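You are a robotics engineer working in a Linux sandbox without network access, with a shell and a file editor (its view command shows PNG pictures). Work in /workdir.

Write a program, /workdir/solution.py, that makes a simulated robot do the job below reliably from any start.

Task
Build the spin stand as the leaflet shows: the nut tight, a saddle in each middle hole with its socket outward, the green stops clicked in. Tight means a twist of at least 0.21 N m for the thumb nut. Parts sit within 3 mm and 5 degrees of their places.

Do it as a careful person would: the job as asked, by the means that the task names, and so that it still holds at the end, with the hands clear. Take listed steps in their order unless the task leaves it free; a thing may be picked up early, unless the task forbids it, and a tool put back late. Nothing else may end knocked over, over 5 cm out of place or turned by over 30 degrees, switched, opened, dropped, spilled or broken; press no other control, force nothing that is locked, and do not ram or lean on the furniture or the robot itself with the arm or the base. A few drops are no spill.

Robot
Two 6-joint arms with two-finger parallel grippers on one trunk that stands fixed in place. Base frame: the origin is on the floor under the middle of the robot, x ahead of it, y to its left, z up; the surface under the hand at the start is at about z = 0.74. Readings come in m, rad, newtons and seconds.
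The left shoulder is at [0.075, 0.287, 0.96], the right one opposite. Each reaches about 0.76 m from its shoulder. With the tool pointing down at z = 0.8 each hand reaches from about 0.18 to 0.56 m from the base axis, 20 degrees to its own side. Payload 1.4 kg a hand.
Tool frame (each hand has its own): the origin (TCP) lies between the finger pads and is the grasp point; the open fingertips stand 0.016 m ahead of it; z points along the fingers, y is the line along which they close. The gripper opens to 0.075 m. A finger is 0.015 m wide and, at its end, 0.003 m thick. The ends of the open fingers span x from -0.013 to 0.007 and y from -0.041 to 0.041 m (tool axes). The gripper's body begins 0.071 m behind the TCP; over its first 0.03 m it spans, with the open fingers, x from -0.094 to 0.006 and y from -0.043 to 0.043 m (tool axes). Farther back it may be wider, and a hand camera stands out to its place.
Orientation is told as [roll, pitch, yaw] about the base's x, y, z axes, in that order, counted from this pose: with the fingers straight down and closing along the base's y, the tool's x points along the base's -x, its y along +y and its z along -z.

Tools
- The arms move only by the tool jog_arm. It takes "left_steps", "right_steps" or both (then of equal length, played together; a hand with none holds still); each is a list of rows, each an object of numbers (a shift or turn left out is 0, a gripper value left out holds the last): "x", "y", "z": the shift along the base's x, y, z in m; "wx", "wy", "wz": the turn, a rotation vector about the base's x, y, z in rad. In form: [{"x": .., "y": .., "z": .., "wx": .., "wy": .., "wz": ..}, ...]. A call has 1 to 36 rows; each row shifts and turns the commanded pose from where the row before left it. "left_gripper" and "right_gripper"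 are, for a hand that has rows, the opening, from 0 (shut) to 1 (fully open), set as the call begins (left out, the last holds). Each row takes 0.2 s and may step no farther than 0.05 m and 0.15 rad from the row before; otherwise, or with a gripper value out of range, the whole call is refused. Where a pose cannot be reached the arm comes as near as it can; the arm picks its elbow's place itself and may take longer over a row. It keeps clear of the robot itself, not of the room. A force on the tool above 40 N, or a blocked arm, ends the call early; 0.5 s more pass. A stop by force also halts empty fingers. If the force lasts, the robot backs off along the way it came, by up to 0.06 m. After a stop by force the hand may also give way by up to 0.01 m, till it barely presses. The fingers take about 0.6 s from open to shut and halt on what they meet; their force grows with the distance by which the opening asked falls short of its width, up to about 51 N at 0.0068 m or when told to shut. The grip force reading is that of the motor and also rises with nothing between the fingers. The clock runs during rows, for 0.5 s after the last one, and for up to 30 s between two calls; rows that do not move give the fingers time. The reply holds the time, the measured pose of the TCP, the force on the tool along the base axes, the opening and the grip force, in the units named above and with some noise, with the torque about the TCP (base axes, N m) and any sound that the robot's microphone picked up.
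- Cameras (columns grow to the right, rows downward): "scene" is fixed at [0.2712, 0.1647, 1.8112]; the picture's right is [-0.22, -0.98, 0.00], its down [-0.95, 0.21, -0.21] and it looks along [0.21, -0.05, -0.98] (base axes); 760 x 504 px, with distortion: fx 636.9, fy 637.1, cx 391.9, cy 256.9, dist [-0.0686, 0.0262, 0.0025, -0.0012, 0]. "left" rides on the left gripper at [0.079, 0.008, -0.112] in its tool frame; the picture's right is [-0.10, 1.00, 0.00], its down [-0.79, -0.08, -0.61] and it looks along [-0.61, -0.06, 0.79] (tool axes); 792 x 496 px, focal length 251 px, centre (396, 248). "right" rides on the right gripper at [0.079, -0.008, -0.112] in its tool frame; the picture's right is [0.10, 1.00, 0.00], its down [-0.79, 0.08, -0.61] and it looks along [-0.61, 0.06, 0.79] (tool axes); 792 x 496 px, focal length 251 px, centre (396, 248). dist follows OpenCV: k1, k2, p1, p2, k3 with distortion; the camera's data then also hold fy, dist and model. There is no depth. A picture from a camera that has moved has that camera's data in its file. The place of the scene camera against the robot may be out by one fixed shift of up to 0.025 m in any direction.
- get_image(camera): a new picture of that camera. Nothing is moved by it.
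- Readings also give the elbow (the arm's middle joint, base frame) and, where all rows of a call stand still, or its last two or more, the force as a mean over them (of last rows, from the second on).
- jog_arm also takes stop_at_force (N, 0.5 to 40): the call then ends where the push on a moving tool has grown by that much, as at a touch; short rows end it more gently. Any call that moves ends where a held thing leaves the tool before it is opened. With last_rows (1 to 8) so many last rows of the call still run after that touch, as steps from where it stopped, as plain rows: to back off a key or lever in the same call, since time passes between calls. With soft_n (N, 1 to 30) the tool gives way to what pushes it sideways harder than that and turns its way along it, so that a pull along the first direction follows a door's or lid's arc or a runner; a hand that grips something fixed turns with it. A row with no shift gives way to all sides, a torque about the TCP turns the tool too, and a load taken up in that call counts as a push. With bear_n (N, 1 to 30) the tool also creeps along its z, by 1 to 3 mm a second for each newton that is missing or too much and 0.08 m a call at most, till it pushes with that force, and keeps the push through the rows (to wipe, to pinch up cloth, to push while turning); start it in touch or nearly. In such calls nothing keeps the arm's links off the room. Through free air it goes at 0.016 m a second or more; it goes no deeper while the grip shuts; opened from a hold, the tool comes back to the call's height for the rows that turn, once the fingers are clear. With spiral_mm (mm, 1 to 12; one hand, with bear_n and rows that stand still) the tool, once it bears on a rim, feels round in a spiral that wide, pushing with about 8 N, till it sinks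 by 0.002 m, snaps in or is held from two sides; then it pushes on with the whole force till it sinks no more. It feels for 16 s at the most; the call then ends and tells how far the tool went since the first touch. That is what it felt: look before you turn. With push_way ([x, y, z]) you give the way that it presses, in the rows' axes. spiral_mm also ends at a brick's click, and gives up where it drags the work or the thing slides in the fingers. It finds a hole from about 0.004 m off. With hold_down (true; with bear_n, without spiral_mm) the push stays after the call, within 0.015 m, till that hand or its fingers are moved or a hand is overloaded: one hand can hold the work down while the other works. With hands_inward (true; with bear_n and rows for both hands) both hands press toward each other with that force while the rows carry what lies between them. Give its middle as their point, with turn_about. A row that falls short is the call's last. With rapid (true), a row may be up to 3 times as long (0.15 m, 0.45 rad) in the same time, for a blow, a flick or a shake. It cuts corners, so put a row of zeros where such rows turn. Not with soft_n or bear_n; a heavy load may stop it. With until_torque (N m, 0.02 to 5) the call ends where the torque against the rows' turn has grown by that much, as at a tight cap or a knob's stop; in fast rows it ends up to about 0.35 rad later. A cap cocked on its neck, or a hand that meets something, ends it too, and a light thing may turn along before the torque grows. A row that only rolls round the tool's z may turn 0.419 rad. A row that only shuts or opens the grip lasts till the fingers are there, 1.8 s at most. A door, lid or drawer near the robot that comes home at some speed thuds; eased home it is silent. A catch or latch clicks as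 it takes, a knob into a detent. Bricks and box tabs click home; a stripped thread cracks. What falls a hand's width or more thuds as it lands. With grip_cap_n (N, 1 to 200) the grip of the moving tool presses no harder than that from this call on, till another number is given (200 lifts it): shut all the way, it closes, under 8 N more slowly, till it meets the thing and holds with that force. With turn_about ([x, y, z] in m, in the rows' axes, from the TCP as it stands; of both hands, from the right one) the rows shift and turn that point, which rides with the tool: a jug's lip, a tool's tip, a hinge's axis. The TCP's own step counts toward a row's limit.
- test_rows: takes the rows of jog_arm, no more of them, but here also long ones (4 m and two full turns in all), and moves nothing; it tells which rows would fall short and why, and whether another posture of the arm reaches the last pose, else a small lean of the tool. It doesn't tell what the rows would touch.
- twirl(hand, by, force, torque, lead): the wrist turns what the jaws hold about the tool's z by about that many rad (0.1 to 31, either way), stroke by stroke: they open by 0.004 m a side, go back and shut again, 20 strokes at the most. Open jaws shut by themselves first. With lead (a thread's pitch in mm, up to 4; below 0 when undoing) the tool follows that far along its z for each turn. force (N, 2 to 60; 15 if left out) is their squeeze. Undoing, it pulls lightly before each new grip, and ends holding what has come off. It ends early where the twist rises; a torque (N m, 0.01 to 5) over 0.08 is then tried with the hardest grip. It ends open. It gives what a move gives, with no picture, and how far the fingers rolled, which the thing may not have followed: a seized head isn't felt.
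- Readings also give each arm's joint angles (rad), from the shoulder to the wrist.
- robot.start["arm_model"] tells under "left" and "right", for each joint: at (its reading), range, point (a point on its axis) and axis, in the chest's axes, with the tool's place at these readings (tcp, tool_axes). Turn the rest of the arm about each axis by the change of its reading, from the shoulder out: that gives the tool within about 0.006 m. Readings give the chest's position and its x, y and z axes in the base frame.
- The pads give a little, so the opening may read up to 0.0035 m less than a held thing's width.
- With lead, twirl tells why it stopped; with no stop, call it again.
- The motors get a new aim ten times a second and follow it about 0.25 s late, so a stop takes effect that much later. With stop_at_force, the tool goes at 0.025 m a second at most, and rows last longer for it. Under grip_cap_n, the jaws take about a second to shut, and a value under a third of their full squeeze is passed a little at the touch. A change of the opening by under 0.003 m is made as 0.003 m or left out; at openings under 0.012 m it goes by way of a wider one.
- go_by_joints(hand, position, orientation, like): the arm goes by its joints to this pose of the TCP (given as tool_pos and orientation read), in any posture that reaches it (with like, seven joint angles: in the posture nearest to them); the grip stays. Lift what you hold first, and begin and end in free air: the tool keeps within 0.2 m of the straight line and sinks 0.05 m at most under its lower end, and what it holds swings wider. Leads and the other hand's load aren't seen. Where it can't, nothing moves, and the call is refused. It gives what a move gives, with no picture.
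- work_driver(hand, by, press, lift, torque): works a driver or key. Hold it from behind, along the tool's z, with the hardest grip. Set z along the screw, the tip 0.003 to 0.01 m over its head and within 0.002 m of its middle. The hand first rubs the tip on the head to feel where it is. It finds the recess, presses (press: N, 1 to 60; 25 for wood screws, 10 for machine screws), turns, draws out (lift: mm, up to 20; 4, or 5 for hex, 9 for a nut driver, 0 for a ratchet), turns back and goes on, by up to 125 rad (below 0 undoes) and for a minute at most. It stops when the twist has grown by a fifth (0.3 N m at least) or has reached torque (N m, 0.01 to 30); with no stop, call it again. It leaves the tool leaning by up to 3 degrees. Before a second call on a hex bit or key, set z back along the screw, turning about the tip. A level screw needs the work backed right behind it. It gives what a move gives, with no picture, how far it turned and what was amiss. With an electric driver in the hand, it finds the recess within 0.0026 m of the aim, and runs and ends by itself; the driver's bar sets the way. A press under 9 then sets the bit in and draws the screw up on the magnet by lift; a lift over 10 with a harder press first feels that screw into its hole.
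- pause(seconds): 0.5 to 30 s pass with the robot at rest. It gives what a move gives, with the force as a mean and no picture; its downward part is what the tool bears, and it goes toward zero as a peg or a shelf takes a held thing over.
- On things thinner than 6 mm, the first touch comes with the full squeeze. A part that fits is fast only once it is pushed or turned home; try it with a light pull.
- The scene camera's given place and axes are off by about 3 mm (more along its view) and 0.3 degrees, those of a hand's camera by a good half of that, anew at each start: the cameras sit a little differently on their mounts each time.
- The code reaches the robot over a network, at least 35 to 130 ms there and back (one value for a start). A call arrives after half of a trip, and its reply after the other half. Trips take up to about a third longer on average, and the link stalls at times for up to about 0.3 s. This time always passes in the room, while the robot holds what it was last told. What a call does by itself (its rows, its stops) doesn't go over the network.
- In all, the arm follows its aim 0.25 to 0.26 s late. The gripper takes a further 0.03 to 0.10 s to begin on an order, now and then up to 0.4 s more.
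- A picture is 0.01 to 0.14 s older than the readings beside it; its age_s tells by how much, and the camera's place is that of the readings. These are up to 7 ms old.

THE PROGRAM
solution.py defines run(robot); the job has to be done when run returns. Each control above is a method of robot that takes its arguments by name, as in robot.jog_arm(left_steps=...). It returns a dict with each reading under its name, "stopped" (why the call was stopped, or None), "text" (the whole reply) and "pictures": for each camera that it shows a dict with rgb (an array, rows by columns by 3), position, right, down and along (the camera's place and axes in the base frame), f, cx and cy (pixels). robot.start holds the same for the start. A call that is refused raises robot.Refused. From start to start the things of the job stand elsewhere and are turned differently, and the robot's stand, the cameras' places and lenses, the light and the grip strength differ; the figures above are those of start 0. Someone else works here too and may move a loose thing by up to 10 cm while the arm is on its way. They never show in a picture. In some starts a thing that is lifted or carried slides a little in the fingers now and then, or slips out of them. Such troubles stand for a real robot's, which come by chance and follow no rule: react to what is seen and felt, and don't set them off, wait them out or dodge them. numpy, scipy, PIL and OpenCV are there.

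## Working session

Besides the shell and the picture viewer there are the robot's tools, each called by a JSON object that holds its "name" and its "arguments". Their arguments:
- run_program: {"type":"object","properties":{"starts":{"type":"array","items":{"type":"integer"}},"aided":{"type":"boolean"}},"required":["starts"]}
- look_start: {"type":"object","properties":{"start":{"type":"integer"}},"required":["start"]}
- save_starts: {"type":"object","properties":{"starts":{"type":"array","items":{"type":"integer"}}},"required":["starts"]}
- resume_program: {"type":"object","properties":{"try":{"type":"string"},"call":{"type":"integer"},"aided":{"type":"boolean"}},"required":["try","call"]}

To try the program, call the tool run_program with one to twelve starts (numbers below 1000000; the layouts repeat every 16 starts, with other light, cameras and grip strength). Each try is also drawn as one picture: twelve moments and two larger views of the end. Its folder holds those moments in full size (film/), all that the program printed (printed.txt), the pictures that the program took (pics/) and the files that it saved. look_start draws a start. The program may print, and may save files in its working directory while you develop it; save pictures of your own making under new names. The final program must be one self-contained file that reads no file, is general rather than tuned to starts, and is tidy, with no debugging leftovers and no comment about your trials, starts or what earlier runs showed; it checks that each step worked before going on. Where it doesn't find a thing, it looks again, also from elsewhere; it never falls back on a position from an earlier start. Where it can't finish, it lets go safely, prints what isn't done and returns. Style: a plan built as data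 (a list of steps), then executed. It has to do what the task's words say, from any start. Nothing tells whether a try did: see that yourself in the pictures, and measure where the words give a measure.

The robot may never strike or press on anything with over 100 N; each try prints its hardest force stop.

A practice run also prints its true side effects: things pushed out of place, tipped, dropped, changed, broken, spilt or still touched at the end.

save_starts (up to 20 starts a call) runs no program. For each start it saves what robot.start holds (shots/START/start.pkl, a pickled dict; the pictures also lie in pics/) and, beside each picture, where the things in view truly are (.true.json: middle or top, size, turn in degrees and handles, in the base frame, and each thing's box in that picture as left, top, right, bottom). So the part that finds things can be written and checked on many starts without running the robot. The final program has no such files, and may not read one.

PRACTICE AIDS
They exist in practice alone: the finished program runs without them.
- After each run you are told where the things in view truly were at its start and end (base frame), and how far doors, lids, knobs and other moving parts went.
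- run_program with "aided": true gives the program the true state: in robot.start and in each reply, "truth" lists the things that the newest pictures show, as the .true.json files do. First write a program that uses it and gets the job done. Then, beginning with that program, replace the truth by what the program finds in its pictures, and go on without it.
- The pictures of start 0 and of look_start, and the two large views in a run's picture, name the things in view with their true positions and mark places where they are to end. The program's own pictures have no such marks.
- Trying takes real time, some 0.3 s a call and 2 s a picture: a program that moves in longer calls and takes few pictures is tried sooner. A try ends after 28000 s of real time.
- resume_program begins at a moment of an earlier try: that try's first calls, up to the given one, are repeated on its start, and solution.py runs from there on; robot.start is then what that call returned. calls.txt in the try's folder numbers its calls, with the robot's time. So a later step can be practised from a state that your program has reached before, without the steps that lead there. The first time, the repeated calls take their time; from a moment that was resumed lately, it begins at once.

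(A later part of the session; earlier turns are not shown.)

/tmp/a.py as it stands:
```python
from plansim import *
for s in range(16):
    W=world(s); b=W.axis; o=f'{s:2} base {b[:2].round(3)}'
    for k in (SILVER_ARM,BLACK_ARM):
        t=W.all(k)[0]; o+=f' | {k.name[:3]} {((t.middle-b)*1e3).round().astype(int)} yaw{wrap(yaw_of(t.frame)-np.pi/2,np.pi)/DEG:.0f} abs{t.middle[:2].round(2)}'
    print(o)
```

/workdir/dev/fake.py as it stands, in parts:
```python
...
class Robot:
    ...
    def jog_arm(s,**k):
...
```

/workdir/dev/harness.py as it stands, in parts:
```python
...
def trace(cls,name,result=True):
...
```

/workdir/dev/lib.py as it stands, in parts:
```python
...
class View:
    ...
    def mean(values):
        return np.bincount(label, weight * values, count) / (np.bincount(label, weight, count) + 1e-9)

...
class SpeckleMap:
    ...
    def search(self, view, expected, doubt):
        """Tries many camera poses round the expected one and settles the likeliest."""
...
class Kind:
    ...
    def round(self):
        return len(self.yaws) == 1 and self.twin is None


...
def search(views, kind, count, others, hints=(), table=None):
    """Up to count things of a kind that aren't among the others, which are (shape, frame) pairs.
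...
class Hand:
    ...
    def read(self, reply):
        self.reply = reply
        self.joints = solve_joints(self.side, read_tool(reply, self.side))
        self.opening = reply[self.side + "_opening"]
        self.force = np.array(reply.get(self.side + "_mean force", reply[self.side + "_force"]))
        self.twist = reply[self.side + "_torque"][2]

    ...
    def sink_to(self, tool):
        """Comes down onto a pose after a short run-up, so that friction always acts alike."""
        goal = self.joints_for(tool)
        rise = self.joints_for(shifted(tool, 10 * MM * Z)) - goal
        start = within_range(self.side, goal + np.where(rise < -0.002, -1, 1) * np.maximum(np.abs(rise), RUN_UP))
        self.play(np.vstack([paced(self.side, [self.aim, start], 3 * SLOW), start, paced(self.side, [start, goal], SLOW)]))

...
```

```bash
cd /workdir && cat tmp/a.py; cat dev/stub.py; cat dev/harness.py; cat build.py
```

```text
import sys; sys.path.insert(0,'/workdir/dev')
from harness import *
B=load('/workdir/runs/030_start52/state_t1.pkl'); W=B.world; hand=B.hands[0]
for t in W.things: print(brief(t),end=' ')
sp,c=W.spots(hand.load,hand.load.kind.poses[-1]); i,gap=W.choose_frame(hand,sp,ON_TABLE,c); tool=shifted(sp[i],.03*Z)@inverse(hand.held)
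print('\n',describe(hand.aimed),'->',describe(tool),hand.aim.round(2)*100, JOINT_RANGE.T*100)
obstacles,start=W.obstacles(hand),hand.aimed
for extra in (0, 0.02, 0.045, 0.07, 0.1, 0.13, 0.17, 0.22):
    level = min(start[2, 3], tool[2, 3]) + extra
    up, down = (hand.joints_for(shifted(end, np.outer(np.linspace(0, max(level - end[2, 3], 0), 5), Z))) for end in (start, tool))
    across = np.linspace(up[-1], down[-1], 12)
    print(extra,hand.room(shifted(start,(level-start[2,3])*Z)).round(2)*100,arm_clearance(hand,across,hand.opening,obstacles)*1e3, up[-1]*100,down[-1]*100)
B=load('/workdir/runs/030_start61/state_t4.pkl'); W=B.world
for t in W.things: print(brief(t),end=' ')
t=W.all(PEG,False)[0]; print('\n',t.middle*1e3,yaw_of(t.frame)/DEG)
for h in W.hands:
  g=Grips(t,PINCHES[PEG],True); prices=g.cost+posture_cost(h,g.tools); us=np.argsort(prices)[:np.isfinite(prices).sum()]
  still=W.obstacles(h,t,*W.rotor); us2=us[may_clear(g.tools[us],g.width[us]+6*MM,still,g.give[us])]
  for tn in (0,.5,-.5,1):
    ok=[i for i in us2 if W.take(h,t,g,i,tn)]
    print(h.side,tn,len(us),len(us2),W.in_sight(h,g.tools[us2],t,tn).sum(),len(ok),[describe(g.tools[i]) for i in ok[:2]])
import sys; sys.path.insert(0,'/workdir/dev')
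from harness import *
def run(robot):
    drive(begin(robot),troubles=12)
"""Development only: runs lib with tracing, checkpoints and resuming."""
import os,sys; sys.path.insert(0,'/workdir/dev')
from rec import *
import lib,traceback,functools,io,json
from lib import *
np.set_printoptions(precision=1,suppress=True,linewidth=200,floatmode='fixed')
KINDS={k.name:k for k in (BASE,JIG,LEAFLET)+PARTS}
class P(pickle.Pickler):
    def persistent_id(s,o):
        if isinstance(o,Kind): return ('k',o.name)
        if isinstance(o,Rec): return ('r',)
class U(pickle.Unpickler):
    robot=None
    def persistent_load(s,p): return KINDS[p[1]] if p[0]=='k' else s.robot
def save(B,name):
    for h in B.hands: h.reply=strip(h.reply)
    with open(name,'wb') as f: P(f).dump(B)
def load(name,robot=None):
    u=U(open(name,'rb')); u.robot=robot; return u.load()
G={'depth':0,'rec':None,'out':None,'pics':0}
def say(*a):
    if G['out']: print(f"{G['rec'].n:4d}"+' '*G['depth'],*a,file=G['out'],flush=True)
def describe(T):
    z=T[:3,2]; y=T[:3,1]; yaw=np.arctan2(-y[0],y[1]); h=np.array([np.cos(yaw),np.sin(yaw),0])
    return f'{(T[:3,3]-TABLE*Z)*1e3} y{yaw/DEG:.0f} l{np.arctan2(z@h,-z[2])/DEG:.0f} r{np.arcsin(y[2])/DEG:.0f}'
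def st(s): return f'{s[:3]*1e3}mm {s[3:]/DEG}deg'
def brief(a):
    if isinstance(a,Hand): return a.side
    if isinstance(a,Thing): return f'{a.kind.name}@{((a.place-TABLE*Z)*1e3).round().astype(int)}'
    if isinstance(a,Seat): return a.kind.name
    if isinstance(a,Move): return f'[{a.hand.side} {brief(a.thing)} {describe(a.tool)} open{a.opening*1e3:.0f} turn{a.turn/DEG:.0f} c{a.cost:.1f}]' if a.hand else '[none]'
    if isinstance(a,np.ndarray): return describe(a) if a.shape==(4,4) else st(a) if a.shape==(6,) else str(a*1e3) if a.shape==(3,) else f'arr{a.shape}'
    if isinstance(a,(float,np.floating)): return f'{a:.4g}'
    if isinstance(a,(bool,np.bool_,int,str)): return str(a)
    return '.'
def trace(cls,name,result=True):
    f=getattr(cls,name)
    @functools.wraps(f)
    def g(s,*a,**k):
        say(name,*[brief(x) for x in a]); G['depth']+=1
        try:
            r=f(s,*a,**k)
            if result and r is not None: say('->',brief(r))
            return r
        except Trouble as e:
            if not hasattr(e,'said'): say('SURPRISE' if isinstance(e,Surprise) else 'TROUBLE',e); e.said=1
            raise
        finally: G['depth']-=1
    setattr(cls,name,g)
def install():
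    names={id(k.shape):k.name for k in KINDS.values()}
    f0=lib.fit_shape
    def fit(views,shape,frame,doubt,others=()):
        r=f0(views,shape,frame,doubt,others)
        if len(views)>1 and sys._getframe(2).f_code.co_name in ('offset_of','trial_'): say(f'  fit review {names[id(shape)]} q{r.quality:.2f} n{r.points} d{st(step_between(frame,r.frame))}')
        if len(views)==1 and hasattr(views[0],'call') and id(shape) in names and not G.get('quiet'):
            who=sys._getframe(1).f_code.co_name
            say(f'  fit {who} {names[id(shape)]} q{r.quality:.2f} n{r.points} d{st(step_between(frame,r.frame))}')
            G['rec'].note(kind=names[id(shape)],call=views[0].call,start=frame,frame=r.frame,quality=r.quality,who=who,doubt=doubt)
        return r
    lib.fit_shape=fit
    l0=Observer.look
    def look(s,hand):
        v=l0(s,hand); v.call=G['rec'].n
        say(f'look {hand.side} hits {v.hits}/{len(v.marks)} sd{np.sqrt(np.trace(v.doubt[:3,:3]))*1e3:.2f} tool {describe(v.tool)} vs model {(v.tool-hand.tool)[:3,3]*1e3}')
        G['rec'].note(view=v.call,pose=v.pose,tool=v.tool,tone=v.table_tone,opening=hand.opening,held=hand.held if hand.load else None,load=hand.load.kind.name if hand.load else None,
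                      things=[(t.kind.name,t.frame,t.mounted) for t in s.world.things if t is not hand.load],side=hand.side)
        return v
    Observer.look=look
    p0=Hand.play
    def play(s,aims,opening=None,**k):
        try: return p0(s,aims,opening,**k)
        finally:
            say(f'  {sys._getframe(2).f_code.co_name}.{sys._getframe(1).f_code.co_name} {s.side[0]} rows{len(aims)} trail{(s.tool-s.aimed)[:3,3]*1e3} F{s.force} Tz{s.reply[s.side+"_torque"][2]:.2f} open{s.opening*1e3:.1f}',
                *[f'{k}={v}' for k,v in s.reply.items() if k in('stopped','heard') and v])
    Hand.play=play
    for cls in (Observer,Builder):
        for n,f in list(vars(cls).items()):
            if callable(f) and not n.startswith('_') and n not in QUIET: trace(cls,n)
    s0=lib.search
    def search(views,kind,count,others,hints=(),table=None):
        r=s0(views,kind,count,others,hints,table); say('search',kind.name,count,*[f'{brief(Thing(kind,f.frame))} q{f.quality:.2f}' for f in r]); return r
    lib.search=search
QUIET=('replanning','fill','travel','fit_mounted','look','in_front','fit_held','refit_held','refit_carrier','refit_lying','park','scene','find_loose_things')
def begin(robot,resume=None):
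    rec=Rec(robot); G['rec']=rec; G['out']=open('trace.txt','w'); install()
    if resume: B=load(f'/workdir/runs/{resume[0]}/state_{resume[1]}.pkl',rec); rec.n=B.call
    else: B=Builder(rec)
    return B
def checkpoint(B,name):
    B.call=G['rec'].n; save(B,f'state_{name}.pkl'); say(f'=== state {name} at call {B.call} cpu {time.process_time():.0f}')
class Enough(BaseException): pass
def drive(B,first=0,last=99,troubles=99):
    """The plan with checkpoints; the first round begins at step first."""
    S={'first':first,'n':0}
    m0=Builder.mount
    def mount(s,seat): m0(s,seat); checkpoint(s,f'm{len(s.world.rotor)}')
    Builder.mount=mount
    def wrap_step(i,name,skill):
        def f(b,*a):
            if i<S['first']: return
            S['first']=0
            if i>last: raise Enough
            n=G['rec'].n; say('=== step',i,name)
            try: getattr(b,skill.__name__)(*a)
            except Exception as e:
                if not isinstance(e,Trouble): say('ERROR',traceback.format_exc()[-900:])
                S['n']+=1; checkpoint(b,f't{S["n"]}')
                if S['n']>=troubles: print('stop at trouble',e); raise Enough
                raise
            if G['rec'].n>n and skill.__name__ in ('survey','make_room','tighten'): checkpoint(b,f'{skill.__name__}{S["n"]}')
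        return f
    try: carry_out(B,[(name,wrap_step(i,name,skill),*a) for i,(name,skill,*a) in enumerate(PLAN)])
    except Enough: pass
def guarded(B,f):
    try: f()
    except Exception: say(traceback.format_exc()[-700:] if not isinstance(sys.exc_info()[1],Trouble) else ''); print(traceback.format_exc()[-200:]); checkpoint(B,'error')
"""Joins src/*.py into one module. python3 build.py [final]"""
import glob,sys
def source(): return ''.join(open(f).read() for f in sorted(glob.glob('/workdir/src/[a-z]_*.py'))).rstrip()+'\n'
if __name__=='__main__':
    open('/workdir/dev/lib.py','w').write(source())
    if sys.argv[1:]==['final']: open('/workdir/solution.py','w').write(source())
```

```bash
cd /workdir && cat src/c_views.py src/d_mapping.py
```

```text
# ---------------------------------------------------------------- pictures

class View:
    """A picture with its camera. pose starts as the told one and is put right later."""

    def __init__(self, picture, side=None):
        self.rgb, self.side = picture["rgb"], side
        self.focal = np.array([picture["f"], picture.get("fy", picture["f"])])
        self.centre = np.array([picture["cx"], picture["cy"]]) - 0.5
        self.lens = picture.get("dist")
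        axes = np.array([picture["right"], picture["down"], picture["along"]]).T
        self.told = self.pose = pose(picture["position"], Rotation.from_matrix(axes).as_matrix())
        self.size = np.array(self.rgb.shape[1::-1])
        self.hidden = np.zeros(self.rgb.shape[:2], np.uint8)

    @property
    def place(self):
        return self.pose[:3, 3]

    def unmasked(self):
        view = copy.copy(self)
        view.hidden = np.zeros_like(self.hidden)
        return view

    def distort(self, slopes):
        if self.lens is None:
            return slopes
        k1, k2, p1, p2, k3 = self.lens
        x, y = slopes[..., 0], slopes[..., 1]
        r = x * x + y * y
        grow = 1 + r * (k1 + r * (k2 + r * k3))
        return np.stack([x * grow + 2 * p1 * x * y + p2 * (r + 2 * x * x),
                         y * grow + p1 * (r + 2 * y * y) + 2 * p2 * x * y], -1)

    def pixels(self, points):
        local = (np.asarray(points) - self.place) @ self.pose[:3, :3]
        slopes = local[..., :2] / np.maximum(local[..., 2:], 1e-3)
        return self.distort(slopes) * self.focal + self.centre

    def slopes(self, pixels):
        slopes = seen = (np.asarray(pixels) - self.centre) / self.focal
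        for _ in range(0 if self.lens is None else 5):
            slopes = slopes + seen - self.distort(slopes)
        return slopes

    def on_level(self, pixels, height=TABLE):
        return meet_level(self.pose, self.slopes(pixels), height)[0]

    def shows(self, pixels, border=2):
        """Whether pixels lie in the picture and aren't behind the camera's own gripper."""
        inside = ((pixels >= border) & (pixels < self.size - 1 - border)).all(-1)
        spot = np.clip(pixels + 0.5, 0, self.size - 1).astype(int)
        return inside & (self.hidden[spot[..., 1], spot[..., 0]] == 0)

    def tones(self, blur):
        """Logarithms of red over green, of blue over green, and of green."""
        logs = cv2.log(cv2.GaussianBlur(self.rgb.astype(np.float32), (0, 0), blur) + 6)
        return logs[..., 0] - logs[..., 1], logs[..., 2] - logs[..., 1], logs[..., 1].copy()


def meet_level(camera, slopes, height=TABLE):
    """Where a camera's rays meet a level plane, and at which depth."""
    axes = camera[..., None, :3, :] if camera.ndim > 2 else camera[:3]
    rays = axes[..., 0] * slopes[..., :1] + axes[..., 1] * slopes[..., 1:] + axes[..., 2]
    depth = (height - axes[..., 2, 3]) / np.minimum(rays[..., 2], -1e-3)
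    return axes[..., 3] + rays * depth[..., None], depth


def projection(camera, points):
    """Slopes of points, their derivatives by the points, and their depths."""
    local = (points - camera[:3, 3]) @ camera[:3, :3]
    depth = np.maximum(local[:, 2], 1e-3)
    slopes = local[:, :2] / depth[:, None]
    by_point = (camera[:3, :2].T - slopes[..., None] * camera[:3, 2]) / depth[:, None, None]
    return slopes, by_point, local[:, 2]


def by_step(by_point, levers):
    """Derivatives by a step of the frame that carries the points at these levers."""
    return np.concatenate([by_point, -by_point @ cross_matrix(levers)], -1)


def over_table(points):
    return (points[..., 0] > 0.19) & (points[..., 0] < 0.9) & (np.abs(points[..., 1]) < 0.78)


def masked_blur(values, weights, width):
    return cv2.GaussianBlur(values * weights, (0, 0), width) / (cv2.GaussianBlur(weights, (0, 0), width) + 1e-6)


def find_speckles(view):
    """The table's blue, violet and green speckles: pixels and their uncertainty.

    Also notes the table's tone in the view, against which colours are judged.
    """
    tones = view.tones(1.0 if view.side else 0.8)
    coarse = [tone[2::4, 2::4] for tone in tones]
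    grid = np.stack(np.meshgrid(np.arange(2, view.size[0], 4), np.arange(2, view.size[1], 4)), -1)
    likely = over_table(view.on_level(grid)) & (coarse[0] > 0) & (coarse[1] < -0.1) & (coarse[2] > 3.6)
    if likely.sum() < 200:
        view.table_tone = np.array([0.15, -0.3, 4.9])
        return np.zeros((0, 2)), np.zeros(0)
    middle = np.array([np.median(tone[likely]) for tone in coarse])
    for _ in range(3):
        away = np.hypot(coarse[0] - middle[0], coarse[1] - middle[1])
        close = likely & (away <= max(0.1, away[likely].min()))
        middle = np.array([coarse[0][close].mean(), coarse[1][close].mean(), np.median(coarse[2][close])])
    view.table_tone = middle
    bare = ((away < 0.13) & (coarse[2] > middle[2] - 1)).astype(np.float32)
    bare *= np.hypot(*(tone - masked_blur(tone, bare, 4) for tone in coarse[:2])) < 0.06

    def enlarge(values):
        return cv2.resize(values, tuple(view.size), interpolation=cv2.INTER_LINEAR)

    red, blue, light = (tone - enlarge(masked_blur(small, bare, width))
                        for tone, small, width in zip(tones, coarse, (3, 3, 2)))
    noise = 1.48 * np.median(np.abs(blue[2::4, 2::4][bare > 0]))
    least = max(0.05, 4 * noise)
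    foreign = (blue < -0.13) | (light < -0.75) | (light > 0.3) | (enlarge(cv2.GaussianBlur(bare, (0, 0), 3)) < 0.35)
    foreign = cv2.dilate(foreign.astype(np.uint8) | view.hidden, np.ones((5, 5), np.uint8))
    tint = np.maximum(np.maximum(blue + 0.3 * red, 0.7 * blue - 0.8 * red), 0)
    tint -= cv2.blur(cv2.morphologyEx(tint, cv2.MORPH_OPEN, np.ones((15, 15), np.uint8)), (7, 7))
    tops = cv2.dilate(tint, np.ones((9, 9), np.uint8))
    count, labels, boxes, _ = cv2.connectedComponentsWithStats(
        ((tint > 0.45 * tops) & (tops > least)).astype(np.uint8), connectivity=4)
    rows, columns = np.nonzero(labels)
    label, value = labels[rows, columns], tint[rows, columns]
    peak, top = np.zeros((2, count), np.float32)
    np.maximum.at(peak, label, value)
    np.maximum.at(top, label, tops[rows, columns])
    weight = np.maximum(value - 0.45 * peak[label], 0)

    def mean(values):
        return np.bincount(label, weight * values, count) / (np.bincount(label, weight, count) + 1e-9)

    pixels = np.stack([mean(columns), mean(rows)], -1)
    radius = np.sqrt(np.maximum(mean(columns ** 2.0 + rows ** 2.0) - (pixels ** 2).sum(-1), 0))
    good = ((np.bincount(label, foreign[rows, columns], count) == 0) & (peak > 1.3 * least)
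            & (peak >= 0.999 * top) & (boxes[:, 4] >= 4) & (boxes[:, 4] < 1200)
            & (boxes[:, :2] > 1).all(-1) & (boxes[:, :2] + boxes[:, 2:4] < view.size - 1).all(-1)
            & over_table(view.on_level(pixels)))
    return pixels[good], 0.35 + 0.1 * radius[good]


# ---------------------------------------------------------------- where the hands truly are

class ArmErrors:
    """What lies between an arm's readings and its true pose, learnt from its pictures.

    The errors are a shift (3) and a tilt (2) of the shoulder and an offset of each joint (6).
    """
    FIRST = np.array([0.012, 0.012, 0.003, 0.008, 0.025, 0.02, 0.02, 0.02, 0.05, 0.05, 0.05])
    DRIFT = np.array([0, 0, 0, 0, 0, 0.001, 0.001, 0.0015, 0.003, 0.003, 0.003])

    def __init__(self, side, told_eye):
        self.side, self.told_eye, self.eye = side, told_eye, told_eye
        self.values, self.doubt = np.zeros(11), np.diag(self.FIRST ** 2)
        self.play, self.last_joints = spread(1.5 * MM, 0.006), None

    def stand(self):
        tilt = turn(np.r_[self.values[3:5], 0])
        return pose(SHOULDER[self.side] + self.values[:3] - tilt @ SHOULDER[self.side], tilt)

    def tool(self, joints):
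        return self.stand() @ forward(self.side, joints + self.values[5:])

    def joints(self, tool):
        return solve_joints(self.side, inverse(self.stand()) @ tool) - self.values[5:]

    def joints_of(self, view):
        return solve_joints(self.side, view.told @ inverse(self.told_eye))

    def camera(self, joints):
        """The camera's pose and its derivatives by the errors."""
        camera = self.tool(joints) @ self.eye
        by_stand = np.eye(6)
        by_stand[:3, 3:] = -cross_matrix(camera[:3, 3] - SHOULDER[self.side])
        by_joints = jacobian(self.side, joints + self.values[5:], carry(inverse(self.stand()), camera[:3, 3]))
        return camera, np.hstack([by_stand[:, :5], by_joints])

    def expect(self, joints):
        """The camera's likely pose and its covariance after a move to these readings."""
        way = 0 if self.last_joints is None else length(joints - self.last_joints)
        self.doubt = self.doubt + np.diag(self.DRIFT ** 2) * (min(way, 2) + 0.05)
        self.last_joints = joints
        camera, slope = self.camera(joints)
        return camera, slope @ self.doubt @ slope.T + self.play

    def learn(self, joints, found, firmness):
        """Takes in a camera pose that was found from expect() and evidence of that firmness."""
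        start = self.values
        for _ in range(3):
            camera, slope = self.camera(joints)
            expected = slope @ self.doubt @ slope.T + self.play
            gain = self.doubt @ slope.T @ np.linalg.inv(expected)
            self.values = start + gain @ (step_between(camera, found) + slope @ (self.values - start))
        doubt = self.doubt - gain @ (expected - np.linalg.inv(np.linalg.inv(expected) + firmness)) @ gain.T
        self.doubt = (doubt + doubt.T) / 2


class SpeckleMap:
    """The table's speckles in the base frame, on which the pictures are placed."""

    def __init__(self, scene):
        self.spots = scene.on_level(self.prepare(scene))
        self.blur = 1.5 * MM

    @staticmethod
    def prepare(view):
        pixels, noise = find_speckles(view)
        view.marks, view.noise = view.slopes(pixels), noise / view.focal[0]
        return pixels

    def match(self, view, camera):
        """For each speckle of the view the nearest one of the map, with errors and derivatives."""
        slopes, by_point, depth = projection(camera, self.spots)
        slopes[depth < 0.03] = 1e3
        nearest = cKDTree(slopes).query(view.marks)[1]
        by_camera = -by_step(by_point[nearest], self.spots[nearest] - camera[:3, 3])
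        return nearest, view.marks - slopes[nearest], by_camera, by_point[nearest], depth[nearest]

    def settle(self, view, expected, doubt, step, widths):
        """Draws a camera pose onto the map. Gives a score, the pose, its firmness and the hits."""
        prior = np.linalg.inv(doubt)
        for width in widths:
            _, error, slope, _, depth = self.match(view, nudged(expected, step))
            noise = width * np.hypot(view.noise, self.blur / np.maximum(depth, 0.03))
            miss = length(error) / noise
            weight = 1 / (noise * (1 + (miss / 2.5) ** 2)) ** 2
            firmness = np.einsum("n,nia,nib->ab", weight, slope, slope)
            pull = np.einsum("n,nia,ni->a", weight, slope, error) - prior @ step
            step = step + np.linalg.solve(firmness + prior, pull)
        score = np.exp(-0.25 * miss ** 2).sum() - 0.1 * step @ prior @ step
        return score, nudged(expected, step), firmness, int((miss < 2.5).sum())

    def search(self, view, expected, doubt):
        """Tries many camera poses round the expected one and settles the likeliest."""
        steps = np.random.default_rng(0).multivariate_normal(np.zeros(6), doubt, 3000)
        ground, depth = meet_level(nudged(expected, steps), view.marks[:70])
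        away = cKDTree(self.spots).query(ground, distance_upper_bound=0.03)[0]
        scores = np.exp(-0.5 * (away / (0.02 * depth)) ** 2).sum(-1)
        return max((self.settle(view, expected, doubt, step, (3, 2.5, 2, 1.5, 1, 1, 1))
                    for step in steps[np.argsort(-scores)[:20]]), key=lambda result: result[0])

    def place(self, view, errors):
        """Finds a hand picture's true pose and lets the arm's errors learn from it."""
        view.joints = errors.joints_of(view)
        view.pose, doubt = errors.expect(view.joints)
        self.prepare(view)
        view.hits, view.doubt = 0, doubt
        if len(view.marks) < 4:
            return
        wanted = max(5, 0.4 * len(view.marks))
        result = self.settle(view, view.pose, doubt, np.zeros(6), (6, 4, 2.5, 1.5, 1, 1))
        if result[3] < wanted or np.trace(doubt[3:, 3:]) > 0.02 ** 2:
            result = max(result, self.search(view, view.pose, 1.5 * doubt), key=lambda found: found[0])
        if result[3] >= max(5, 0.15 * len(view.marks)):
            _, view.pose, firmness, view.hits = result
            view.doubt = np.linalg.inv(np.linalg.inv(doubt) + firmness)
            errors.learn(view.joints, view.pose, firmness)

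    def adjust(self, views, errors):
        """One step of a joint least-squares fit of the views, the arms' errors and the map."""
        first = {side: 6 * len(views) + 11 * index for index, side in enumerate(errors)}
        size = 6 * len(views) + 11 * len(errors)
        normal = np.diag(np.r_[np.zeros(size), np.full(2 * len(self.spots), 1e3)])
        pull, seen = np.zeros(len(normal)), np.zeros(len(self.spots))

        def add(columns, slope, error):
            np.add.at(normal, (columns[:, :, None], columns[:, None]), np.swapaxes(slope, 1, 2) @ slope)
            np.add.at(pull, columns, np.einsum("nia,ni->na", slope, error))

        for index, view in enumerate(views):
            own = 6 * index + np.arange(6)
            spot, error, by_camera, by_point, depth = self.match(view, view.pose)
            miss = length(error) / np.hypot(view.noise, self.blur / np.maximum(depth, 0.03))
            weight = (miss < 3) / view.noise / np.sqrt(1 + (miss / 1.5) ** 2)
            view.known = miss < 3
            np.add.at(seen, spot[view.known], 1)
            add(np.c_[np.tile(own, (len(spot), 1)), size + 2 * spot, size + 2 * spot + 1],
                np.concatenate([by_camera, by_point[..., :2]], -1) * weight[:, None, None], error * weight[:, None])
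            if view.side:
                camera, slope = errors[view.side].camera(view.joints)
                scale = 1 / np.repeat([0.8 * MM, 0.003], 3)
                add(np.r_[own, first[view.side] + np.arange(11)][None], (np.c_[np.eye(6), -slope] * scale[:, None])[None],
                    (step_between(view.pose, camera) * scale)[None])
            else:
                scale = 1 / np.repeat([15 * MM, 0.006], 3)
                add(own[None], np.diag(scale)[None], (step_between(view.pose, view.told) * scale)[None])
        for side, arm in errors.items():
            add(first[side] + np.arange(11)[None], np.diag(1 / arm.FIRST)[None], (-arm.values / arm.FIRST)[None])
        change = np.linalg.solve(normal, pull)
        for index, view in enumerate(views):
            view.pose = nudged(view.pose, change[6 * index:6 * index + 6])
        for side, arm in errors.items():
            arm.values = arm.values + change[first[side]:first[side] + 11]
        self.spots[:, :2] += change[size:].reshape(-1, 2)
        return seen

    def add_spots(self, views):
        """Adds the speckles that the hand pictures show and the map lacks."""
        found = [meet_level(view.pose, view.marks[~view.known]) for view in views if view.side]
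        points = np.vstack([points[depth < 0.45] for points, depth in found])
        tree, used, new = cKDTree(points), np.zeros(len(points), bool), []
        for point in points:
            group = [index for index in tree.query_ball_point(point, 2.5 * MM) if not used[index]]
            if len(group) > 1:
                used[group] = True
                new.append(points[group].mean(0))
        self.spots = np.vstack([self.spots] + new)

    def refine(self, views, errors):
        """Makes the rough map of the scene camera a fine one, from placed hand pictures."""
        for blur in (1.5, 1.0, 0.5, 0.3):
            self.blur = blur * MM
            self.adjust(views, errors)
            seen = self.adjust(views, errors)
            self.spots = self.spots[seen >= (1 if blur > 0.5 else 2)]
            if blur > 0.3:
                self.add_spots(views)
        self.blur = 0.25 * MM
        for arm in errors.values():
            arm.play = spread(0.4 * MM, 0.0015)
```

```bash
cd /workdir && python3 build.py && timeout 500 python3 tmp/a.py 2>&1 | cut -c1-330; for r in runs/030_*; do echo -n "$r: "; grep -E "TROUBLE|SURPRISE|ERROR" $r/trace.txt | sed 's/  */ /g' | cut -c1-60 | uniq | head -14 | tr '\n' '|'; echo; done
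```

```text
base@[460 105   0] jig@[461 105   0] leaflet@[676 230   4] red hub@[460 105  44] silver arm@[460 105  94] black arm@[631 -63  13] saddle@[558 413   0] saddle@[317 219   0] saddle@[543 326   0] saddle@[420 366   0] green stop@[ 414 -243    8] green stop@[305  95   8] green stop@[ 554 -249    8] green stop@[ 333 -258    8] clamp d
 [627.2 -38.2  50.0] y90 l-30 r-20 -> [359.2 398.8  46.0] y-99 l-30 r-21 [-40.0 134.0 -93.0 -95.0 -33.0 196.0] [[-200.0 -100.0 -112.0 -260.0 -153.0 -205.0]
 [ 200.0  200.0  145.0   -4.0  153.0  205.0]]
0 7.000000000000001 [  20.1  -18.2  -66.5 -103.6 -124.3 -125.9 -109.4  -79.1  -42.2   -7.6    3.8   22.7] [-39.7 134.3 -92.7 -94.9 -33.1 195.7] [  -6.5   65.3   47.0  -83.7   52.8 -169.0]
0.02 6.0 [  21.5   -2.2  -48.3  -84.5 -104.4 -105.4  -88.5  -58.0  -21.0    7.1   21.3   34.8] [-39.7 131.8 -94.1 -91.0 -33.1 195.7] [  -6.5   59.4   46.3  -77.1   52.8 -169.0]
0.045 4.0 [ 21.9  11.0 -21.5 -57.2 -76.6 -77.4 -60.4 -30.1  -1.0  30.4  46.1  48.8] [-39.7 129.1 -98.7 -83.8 -33.1 195.7] [  -6.5   52.7   44.5  -68.6   52.8 -169.0]
0.07 0.0 [ 22.7  29.5  -3.3 -29.7 -48.7 -49.2 -32.1  -2.9   2.7  34.9  61.9  72.8] [ -39.7  127.8 -106.0  -75.1  -33.2  195.6] [  -6.4   46.6   41.8  -59.8   52.8 -169.0]
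0.1 -12.0 [ 27.0  27.9  13.4  -3.5 -16.3 -16.7   0.3  19.9  22.7  47.0  67.9  84.2] [ -39.6  121.8 -106.0  -69.7  -33.2  195.6] [  -6.4   40.2   37.3  -48.9   52.8 -169.0]
0.13 -14.000000000000002 [ 27.0  27.2  32.1  12.5 -11.2  -2.6  22.7  39.7  47.1  59.6  78.1  88.6] [ -39.6  116.2 -106.0  -64.1  -33.2  195.6] [  -6.4   34.9   31.4  -37.8   52.8 -169.0]
0.17 -19.0 [ 27.0  31.2  31.0  31.4  -2.6  21.7  49.4  67.8  79.9  78.1  87.6 110.2] [ -39.6  109.0 -106.0  -56.9  -33.2  195.5] [  -6.4   29.8   21.5  -22.7   52.8 -169.0]
0.22 -26.0 [ 27.0  40.1  47.8  16.6  14.3  49.3  73.5  95.0 109.9 114.4  87.8  30.0] [ -39.5  100.5 -106.0  -48.4  -33.2  195.5] [  -6.4   24.7    7.5   -6.0   52.8 -169.1]
base@[466 160   0] jig@[467 158   0] red hub@[466 159  44] silver arm@[466 159  94] black arm@[466 159  94] saddle@[369 183  95] saddle@[564 136  94] saddle@[490 257  95] saddle@[443  62  94] clamp disc@[466 159 104] bearing ring@[466 159  30] bearing ring@[466 159  40] ball cage@[466 159  34] thumb nut@[466 159 108] green stop@
 [696.6   3.7 747.4] -64.79388448423734
left 0 2 0 0 0 []
left 0.5 2 0 0 0 []
left -0.5 2 0 0 0 []
left 1 2 0 0 0 []
right 0 37 0 0 0 []
right 0.5 37 0 0 0 []
right -0.5 37 0 0 0 []
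right 1 37 0 0 0 []
runs/030_start51:  243 SURPRISE the black arm has missed its place| 309 SURPRISE the thumb nut has missed its place|
runs/030_start52:  243 TROUBLE no free way for the left hand| 244 TROUBLE no free way for the left hand| 245 TROUBLE no free way for the left hand| 246 TROUBLE no free way for the left hand| 247 TROUBLE no free way for the left hand| 248 TROUBLE no free way for the left hand| 249 TROUBLE no free way for the left hand| 250 TROUBLE no free way for the left hand| 251 TROUBLE no free way for the left hand|
runs/030_start53:  181 SURPRISE the silver arm lies otherwise| 249 TROUBLE the black arm is not where it was| 354 SURPRISE the black arm has missed its place|
runs/030_start55:  94 TROUBLE no bearing ring in sight| 151 TROUBLE the red hub is not where it was| 241 TROUBLE the silver arm lies out of reach| 294 TROUBLE the silver arm is not where it was| 340 TROUBLE the silver arm lies out of reach| 744 TROUBLE a finger came down on something at the green st| 782 SURPRISE the green stop has slid in the fingers|
runs/030_start56:  220 TROUBLE the right arm fell short: stopped in row 11 (ri| 661 SURPRISE the green stop lies otherwise| 678 SURPRISE the green stop lies otherwise| 680 SURPRISE the green stop lies otherwise|
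runs/030_start58:  68 TROUBLE the right arm fell short: stopped in row 7 (righ| 239 TROUBLE the right arm fell short: stopped in row 15 (ri| 302 SURPRISE the black arm has missed its place| 317 SURPRISE the black arm has missed its place| 332 SURPRISE the black arm has missed its place| 351 SURPRISE the black arm has missed its place| 351 TROUBLE the black arm doesn't go into its place| 398 TROUBLE the right arm fell short: stopped in row 5 (rig| 583 TROUBLE the left arm fell short: stopped in row 1 (left| 641 TROUBLE the thumb nut doesn't sit right| 698 TROUBLE the thumb nut doesn't sit right| 756 TROUBLE the left arm fell short: out of reach| 811 TROUBLE the thumb nut doesn't sit right| 866 TROUBLE the thumb nut doesn't sit right|
runs/030_start59:  674 TROUBLE the saddle is not where it was| 722 TROUBLE the fingers missed the saddle| 757 TROUBLE the fingers missed the saddle| 792 TROUBLE the fingers missed the saddle| 832 TROUBLE the right arm fell short: stopped in row 9 (rig| 872 SURPRISE the saddle has slid in the fingers| 923 SURPRISE the green stop has missed its place| 941 SURPRISE the green stop has missed its place| 985 TROUBLE the saddle is not where it was|1044 TROUBLE a finger came down on something at the green st|
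runs/030_start61:  130 SURPRISE the ball cage has missed its place| 213 SURPRISE the silver arm lies otherwise| 397 SURPRISE the black arm has missed its place| 660 TROUBLE the green stop can't be set down as it is held| 767 SURPRISE the green stop has missed its place| 840 TROUBLE the green stop doesn't sit right| 894 TROUBLE no way to bring the green stop to its place| 920 TROUBLE no way to bring the green stop to its place| 945 TROUBLE no way to bring the green stop to its place| 968 TROUBLE no way to bring the green stop to its place| 991 TROUBLE no way to bring the green stop to its place|1016 TROUBLE no way to bring the green stop to its place|1039 TROUBLE no way to bring the green stop to its place|1064 TROUBLE no way to bring the green stop to its place|
runs/030_start62:  173 SURPRISE the silver arm lies otherwise| 201 SURPRISE the silver arm lies otherwise| 218 TROUBLE the silver arm is not where it was| 329 TROUBLE the black arm doesn't sit right|
runs/030_start63:  254 TROUBLE the right arm fell short: stopped in row 6 (rig| 284 TROUBLE the black arm is not where it was| 518 TROUBLE the saddle can't be set down as it is held|
```

```bash
cd /workdir && python3 - <<'E'
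import glob,re
for f in sorted(glob.glob('runs/*/trace.txt')):
    L=open(f).read().split('\n'); last=''
    for i,l in enumerate(L):
        m=re.search(r'\btake (\[.*\])',l)
        if m: last=m.group(1); lc=l.split()[0]
        if 'TROUBLE' in l and ('slipped' in l or 'stopped in row' in l):
            ctx=[x for x in L[max(0,i-3):i] if 'rows' in x]
            print(f[5:-10],l.split()[0],'take@'+lc,last[:70],'|',ctx[-1].split()[1] if ctx else '', re.sub(r'.*stopped in row','',l)[:60])
E
```

```text
028_start17 280 take@215 [left black arm@[640  -9  13] [636.4  31.8  28.4] y-90 l26 r26 open36  | glide_to.follow  280    TROUBLE the black arm slipped out of the fingers
028_start17 280 take@215 [left black arm@[640  -9  13] [636.4  31.8  28.4] y-90 l26 r26 open36  | glide_to.follow  280   TROUBLE the black arm slipped out of the fingers
028_start17 280 take@215 [left black arm@[640  -9  13] [636.4  31.8  28.4] y-90 l26 r26 open36  | glide_to.follow  280  TROUBLE the black arm slipped out of the fingers
028_start17 381 take@366 [right black arm@[ 418 -453   -3] [ 375.0 -452.7   15.4] y-1 l36 r-0 o | take.set_opening  1 (right hand): the force on the tool passed its limit at 4
028_start17 381 take@366 [right black arm@[ 418 -453   -3] [ 375.0 -452.7   15.4] y-1 l36 r-0 o | take.set_opening  1 (right hand): the force on the tool passed its limit at 4
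028_start17 381 take@366 [right black arm@[ 418 -453   -3] [ 375.0 -452.7   15.4] y-1 l36 r-0 o | take.set_opening  1 (right hand): the force on the tool passed its limit at 4
028_start17 383 take@366 [right black arm@[ 418 -453   -3] [ 375.0 -452.7   15.4] y-1 l36 r-0 o | glide_to.follow  4 (right hand): the force on the tool passed its limit at 4
028_start21 310 take@252 [left silver arm@[679 275  12] [674.7 312.6  28.2] y90 l9 r-26 open36  | align.sink_to  310    TROUBLE the silver arm slipped out of the fingers
028_start21 310 take@252 [left silver arm@[679 275  12] [674.7 312.6  28.2] y90 l9 r-26 open36  | align.sink_to  310   TROUBLE the silver arm slipped out of the fingers
028_start21 310 take@252 [left silver arm@[679 275  12] [674.7 312.6  28.2] y90 l9 r-26 open36  | align.sink_to  310  TROUBLE the silver arm slipped out of the fingers
029_start38 322 take@312 [right black arm@[ 572 -359    0] [ 587.4 -359.3   16.8] y-0 l36 r0 op | glide_to.follow  4 (right hand): the held thing left the tool; the commanded
029_start39 128 take@114 [left red hub@[369 292   0] [369.0 293.3  58.7] y106 l0 r0 open70 turn | travel.follow  4 (left hand): the held thing left the tool; the commanded 
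030_start56 220 take@203 [right black arm@[ 628 -157   12] [ 625.2 -138.4   29.4] y90 l17 r-20  | travel.follow  11 (right hand): the held thing left the tool; the commande
030_start58 68 take@53 [right ball cage@[554 -63  18] [551.3 -64.9  32.6] y30 l24 r-0 open50  | travel.follow  7 (right hand): the held thing left the tool; the commanded
030_start58 239 take@226 [right black arm@[ 624 -246   10] [ 620.2 -267.0   26.5] y-95 l4 r15 o | travel.follow  15 (right hand): the held thing left the tool; the commande
030_start58 398 take@387 [right black arm@[ 490 -420    0] [ 522.7 -419.8   15.6] y0 l36 r0 ope | travel.follow  5 (right hand): the held thing left the tool; the commanded
030_start58 583 take@506 [left thumb nut@[422 -60   0] [420.7 -60.9  18.7] y-150 l-4 r0 open45  | tighten.set_opening  1 (left hand): the force on the tool passed its limit at 40
030_start59 832 take@818 [right saddle@[ 597 -125    1] [ 595.6 -128.0   25.6] y-90 l-12 r8 ope | align.sink_to  9 (right hand): the held thing left the tool; the commanded
030_start63 254 take@241 [right black arm@[ 450 -360    0] [ 432.4 -345.2   17.6] y-40 l24 r0 o | travel.follow  6 (right hand): the held thing left the tool; the commanded
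```

```bash
cd /workdir && cat dev/sh.sh; dev/sh.sh 030_start63 248 255 1 | cut -c1-190; echo; dev/sh.sh 030_start58 393 399 1 | cut -c1-190; echo; dev/sh.sh 029_start38 318 323 1 | cut -c1-190
```

```text
#!/bin/bash
# sh.sh RUN FIRST LAST : a compact trace between two call numbers
awk -v a=$2 -v b=$3 '($1+0)>=a && ($1+0)<=b' /workdir/runs/$1/trace.txt | awk '/fit refit_carrier/{c++; if(c%2==1 && $0!~/ base /)next} /fit fit_held/{n++; if(n%2==0 && !full)next} {print}' full=$4 | sed -e 's/  */ /g' -e 's/ vs model.*//' -e 's/look \(left\|right\) hits/lk/' -e 's/fit fit_held/H/' -e 's/fit refit_carrier/C/' -e 's/fit fit_lying/L/' -e 's/\[ /[/g' -e 's/ Tz[-0-9.]*//' -e 's/align.sink_to/sink/' -e 's/glide_to.follow/glide/' | cut -c1-150
 248 sink r rows10 trail[-0.5 -0.4 -0.3] F[-0.5 0.5 2.5] open35.8
 249 lk 29/35 sd0.32 tool [432.9 -343.2 28.4] y-40 l24 r-0
 249 L black arm q0.83 n339 d[-0.1 0.0 0.1]mm [0.0 0.0 0.0]deg
 249 -> [433.1 -342.7 28.4] y-40 l24 r-0
 250 glide r rows5 trail[-0.7 -0.8 -0.2] F[-4.0 0.2 7.6] open35.8
 251 take.set_opening r rows1 trail[0.3 -0.6 -0.4] F[-4.6 1.3 6.7] open21.6
 251 find_grip right [-13.8 0.0 -714.6] y180 l24 r0
 252 lk 26/30 sd0.32 tool [433.7 -343.3 17.9] y-40 l24 r-0
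 252 H black arm q0.81 n321 d[0.2 -0.1 0.0]mm [0.0 0.0 -0.0]deg
 252 -> [-13.1 0.0 -715.2] y-180 l24 r0
 253 glide r rows4 trail[-0.0 -1.9 -5.6] F[0.7 -0.4 -5.9] open21.6
 253 -> right
 253 set_down right black arm silver arm@[463 59 94] [0.0 0.0 -740.0] y-90 l180 r0 0.0085 0
 253 go right [442.3 52.2 149.9] y19 l24 r-0 0.0216
 254 travel.follow r rows21 trail[0.0 0.0 0.0] F[0.2 0.4 0.7] open0.0 stopped=stopped in row 6 (right hand): the held thing left the tool; the command
 254 TROUBLE the right arm fell short: stopped in row 6 (right hand): the held thing left the tool; the commanded pose is now the measured one
 254 === state t1 at call 254 cpu 45
 254 === step 0 freeing the hands
 254 free_hands
 255 free_hands.set_opening r rows1 trail[-0.0 0.1 0.0] F[-0.1 0.1 -0.2] open6.0

 393 lk 9/21 sd0.60 tool [523.0 -419.5 28.5] y0 l36 r0
 393 L black arm q0.88 n260 d[0.3 -0.2 -0.0]mm [-0.0 0.0 0.1]deg
 393 -> [522.6 -420.0 28.2] y0 l36 r0
 394 glide r rows5 trail[-1.1 -0.8 1.2] F[-5.1 2.3 8.3] open35.9
 395 take.set_opening r rows1 trail[0.2 -1.4 1.3] F[-6.5 1.8 8.3] open21.1
 395 find_grip right [35.4 0.0 -746.2] y-180 l36 r0
 396 lk 8/18 sd0.55 tool [523.3 -421.5 17.2] y-0 l36 r-0
 396 H black arm q0.86 n284 d[0.6 -1.4 -0.1]mm [0.0 0.0 -0.3]deg
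 396 -> [36.1 -0.0 -744.8] y-180 l36 r0
 397 glide r rows4 trail[-0.2 0.2 -5.3] F[0.2 -0.4 -5.3] open21.1
 397 -> right
 397 set_down right black arm silver arm@[458 62 94] [0.0 0.0 -740.0] y-90 l180 r0 0 0
 397 go right [487.9 73.8 150.0] y22 l36 r-0 0.0211
 398 travel.follow r rows24 trail[0.0 0.0 0.0] F[1.7 1.2 -0.7] open0.0 stopped=stopped in row 5 (right hand): the held thing left the tool; the comman
 398 TROUBLE the right arm fell short: stopped in row 5 (right hand): the held thing left the tool; the commanded pose is now the measured one
 398 === state t4 at call 398 cpu 116
 398 === step 0 freeing the hands
 398 free_hands
 399 free_hands.set_opening r rows1 trail[0.1 -0.0 0.1] F[-0.2 0.0 -1.0] open6.0

 318 lk 15/16 sd0.43 tool [587.8 -359.0 27.5] y-0 l36 r0
 318 L black arm q0.88 n299 d[0.2 0.1 -0.0]mm [0.0 0.0 -0.1]deg
 318 -> [587.6 -359.7 28.2] y-0 l36 r0
 319 glide r rows5 trail[-0.8 -0.2 0.2] F[-2.8 1.4 4.6] open36.0
 320 take.set_opening r rows1 trail[-0.1 -0.1 0.0] F[-2.2 -0.1 3.5] open21.1
 321 lk 13/13 sd0.43 tool [587.9 -360.6 16.8] y-1 l36 r0
 322 glide r rows4 trail[0.0 0.0 0.0] F[0.9 0.2 -0.8] open0.0 stopped=stopped in row 4 (right hand): the held thing left the tool; the commanded pose 
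 322 TROUBLE the right arm fell short: stopped in row 4 (right hand): the held thing left the tool; the commanded pose is now the measured one
 322 === state t3 at call 322 cpu 101
 322 === step 0 freeing the hands
 322 free_hands
 323 free_hands.set_opening r rows1 trail[1.0 -0.4 0.6] F[-2.3 0.2 -0.3] open6.0
```

```bash
cd /workdir && python3 - <<'E'
import glob,re,collections,numpy as np
F=collections.defaultdict(list); picks=collections.defaultdict(list)
for f in sorted(glob.glob('runs/0[23]*/trace.txt')):
    if f<'runs/028': continue
    L=open(f).read().split('\n'); load=None; cand=None
    for i,l in enumerate(L):
        m=re.search(r'\btake \[(\w+) ([a-z ]+)@\[([^\]]*)\] \[([^\]]*)\] y(\S+) l(\S+) r(\S+)',l)
        if m: cand=m; load=None
        if 'take.set_opening' in l and cand:
            load=cand.group(2)
            if 'arm' in load:
                p=np.array(cand.group(3).split(),float); t=np.array(cand.group(4).split(),float)
                picks[load].append([f[5:-10],l.split()[0],int(p[2]),int(np.hypot(*(t-p)[:2])),cand.group(6),cand.group(7),round(t[2]-p[2],1),''])
        if 'let_go' in l: load=None
        if 'TROUBLE' in l and ('slipped' in l or 'left the tool' in l):
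            if load and 'arm' in load: picks[load][-1][-1]='SLIP'
            load=None
        if 'slid in' in l and load and 'arm' in load: picks[load][-1][-1]+='slid'
        m=re.search(r'align.sink_to.*F\[([^\]]*)\]',l)
        if m: F[load].append(float(m.group(1).split()[2]))
for k,v in F.items(): print(k,len(v),np.round(np.mean(v),2),np.round(np.std(v),2))
for k,v in picks.items():
    print(k,len(v))
    for p in v:
        if k=='black arm' or p[-1]: print('  ',*p)
E
```

```text
None 1324 1.67 1.03
bearing ring 187 0.93 0.97
ball cage 119 1.08 1.38
red hub 103 -0.89 1.18
silver arm 158 -0.22 1.34
black arm 197 -0.56 1.65
green stop 231 1.36 0.78
clamp disc 82 1.19 1.27
thumb nut 76 0.72 1.04
saddle 247 1.24 1.5
silver arm 43
   028_start21 262 12 37 9 -26 16.2 SLIP
black arm 51
   028_start17 227 13 40 26 26 15.4 SLIP
   028_start17 381 -3 43 36 -0 18.4 
   028_start18 325 7 43 37 -15 14.0 
   028_start18 422 0 42 32 0 16.0 
   028_start22 205 12 40 21 -20 16.7 
   028_start22 316 0 39 20 0 16.9 
   029_start32 314 12 22 -8 15 17.8 
   029_start32 348 0 22 20 0 17.8 
   029_start33 249 12 23 -18 -26 16.8 
   029_start33 272 0 18 12 -0 18.3 
   029_start34 294 8 22 17 -20 16.1 
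   029_start34 315 0 25 40 0 16.4 
   029_start37 246 1 22 -12 15 17.6 
   029_start37 283 0 24 36 0 16.8 
   029_start38 232 12 24 -17 15 17.3 
   029_start38 274 1 23 28 -0 17.0 slid
   029_start38 320 0 15 36 0 16.8 SLIP
   029_start38 369 0 23 32 0 17.0 
   029_start39 341 12 22 -8 15 17.8 
   029_start39 382 0 22 24 0 17.6 slid
   029_start41 218 11 22 -9 26 17.6 
   029_start41 265 1 24 36 -0 16.9 slid
   029_start41 313 0 14 44 0 15.9 
   029_start44 237 12 22 17 -20 17.7 
   029_start44 255 0 22 20 0 17.8 
   029_start44 309 100 23 28 -11 21.2 
   029_start46 235 12 20 8 15 17.8 
   029_start46 255 0 24 32 0 17.1 
   030_start51 225 0 23 24 0 17.7 
   030_start52 240 13 25 -30 -20 15.4 
   030_start53 299 1 24 28 -11 17.4 
   030_start53 334 0 24 36 0 16.8 
   030_start55 424 12 20 4 20 17.8 
   030_start55 458 0 22 24 0 17.6 
   030_start56 216 12 18 17 -20 17.4 SLIP
   030_start56 254 7 23 24 -0 16.9 
   030_start58 235 10 21 4 15 16.5 SLIP
   030_start58 285 7 22 20 0 18.9 
   030_start58 395 0 32 36 0 15.6 SLIP
   030_start58 447 0 22 24 0 17.2 
   030_start59 220 12 21 0 15 18.1 
   030_start59 240 0 17 20 0 17.8 
   030_start61 340 13 23 -17 15 16.8 
   030_start61 376 0 24 36 0 16.8 
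   030_start62 278 12 18 12 -15 18.1 
   030_start62 312 0 23 24 0 17.6 
   030_start62 365 99 22 -12 -10 20.0 
   030_start62 386 0 22 -12 0 17.6 
   030_start63 229 13 22 -8 15 17.0 
   030_start63 251 0 22 24 0 17.6 SLIP
   030_start63 318 0 23 24 0 17.8 
```

```bash
cd /workdir && dev/sh.sh 029_start38 274 282 1 | cut -c1-150 | head -30; echo; dev/sh.sh 029_start39 382 388 1 | cut -c1-150 | head -24; grep "=== state" runs/030_start63/trace.txt | head; sed -n 250,256p runs/030_start63/calls.txt | cut -c1-200
```

```text
 274 take.set_opening r rows1 trail[0.6 -1.1 -0.5] F[-3.6 0.0 3.0] open21.7
 275 lk 25/29 sd0.40 tool [471.3 -256.8 18.1] y-62 l28 r0
 276 glide r rows4 trail[-0.1 -1.2 -5.4] F[0.8 0.7 -5.3] open21.7
 276 -> right
 276 set_down right black arm silver arm@[457 107 94] [0.0 0.0 -740.0] y-90 l180 r0 0.009
 276 go right [442.7 89.0 149.2] y52 l29 r0 0.0217
 277 travel.follow r rows31 trail[-1.2 -6.7 -2.4] F[-6.9 -5.9 -2.1] open21.7
 277 align right . [-12.1 0.0 25.2] 3
 278 lk 24/27 sd0.55 tool [441.5 80.0 144.3] y50 l27 r-0
 278 H black arm q0.42 n319 d[-0.3 -0.3 0.4]mm [0.0 0.5 0.2]deg
 278 H black arm q0.82 n323 d[-0.4 -0.5 5.9]mm [-1.5 1.6 -0.1]deg
 278 SURPRISE the black arm has slid in the fingers
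 278 TROUBLE the black arm can't be set down as it is held
 278 === state t2 at call 278 cpu 75
 278 === step 0 freeing the hands
 278 free_hands
 278 put_down right arr(194, 4, 4) arr(194,)
 279 lk 24/28 sd0.52 tool [441.4 80.3 144.3] y50 l27 r-0
 279 H black arm q0.82 n324 d[-0.0 -0.0 0.0]mm [0.1 0.1 -0.0]deg
 279 H black arm q0.80 n327 d[0.0 0.0 0.0]mm [0.1 0.1 -0.0]deg
 279 go right [547.7 -359.9 39.7] y0 l31 r-0 0.0217
 280 travel.follow r rows23 trail[-3.9 5.2 0.1] F[-0.6 -0.2 0.8] open21.7
 280 align right . [1.0 0.0 9.5] 1
 281 lk 15/20 sd0.56 tool [545.9 -355.2 40.3] y1 l30 r-0
 282 sink r rows10 trail[1.7 0.7 0.1] F[-3.0 -0.7 0.3] open21.7

 382 take.set_opening r rows1 trail[0.3 -0.4 -0.0] F[-0.1 0.4 3.0] open21.6
 383 lk 21/30 sd0.31 tool [467.8 -317.0 18.4] y-41 l24 r-0
 384 glide r rows4 trail[0.2 0.1 -4.7] F[0.2 0.2 -5.4] open21.6
 384 -> right
 384 set_down right black arm silver arm@[458 62 94] [0.0 0.0 -740.0] y90 l180 r0 0.008
 384 go right [439.3 48.6 150.3] y36 l24 r-0 0.0216
 385 travel.follow r rows22 trail[1.7 -3.2 -1.3] F[1.3 1.4 0.0] open21.6
 385 align right . [-13.7 0.0 25.4] 3
 386 lk 19/27 sd0.56 tool [441.7 44.0 148.6] y34 l24 r-1
 386 H black arm q0.43 n317 d[0.2 0.2 0.6]mm [0.0 -0.1 0.9]deg
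 386 H black arm q0.73 n328 d[0.8 1.0 6.6]mm [-2.2 3.1 0.5]deg
 386 SURPRISE the black arm has slid in the fingers
 386 TROUBLE the black arm can't be set down as it is held
 386 === state t4 at call 386 cpu 110
  25 === state survey0 at call 25 cpu 18
  46 === state make_room0 at call 46 cpu 24
  75 === state m1 at call 75 cpu 26
 107 === state m2 at call 107 cpu 28
 137 === state m3 at call 137 cpu 30
 167 === state m4 at call 167 cpu 33
 217 === state m5 at call 217 cpu 39
 254 === state t1 at call 254 cpu 45
 280 === state survey1 at call 280 cpu 63
 284 === state t2 at call 284 cpu 64
250 418.5 s jog_arm
251 419.5 s jog_arm
252 419.6 s get_image
253 421.2 s jog_arm
254 423.7 s jog_arm
255 424.7 s jog_arm
256 426.3 s jog_arm
```

```bash
cd /workdir && cat > solution.py <<'E'
def run(robot):
    r=robot.pause(seconds=6); print('pause',r['right_opening'],r['right_grasp_force'],r['stopped'])
    for k in range(14):
        r=robot.jog_arm(right_steps=[{'z':0.0025}]*4); print(k,round(r['right_tool_pos'][2],4),r['right_opening'],r['right_grasp_force'],r['stopped'])
        if r['stopped']: break
    for k in range(3):
        r=robot.jog_arm(right_steps=[{'z':0.025*(-1)**k}]*3); print(k,round(r['right_tool_pos'][2],4),r['right_opening'],r['right_grasp_force'],r['stopped'])
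E
```

```text
(no output)
```

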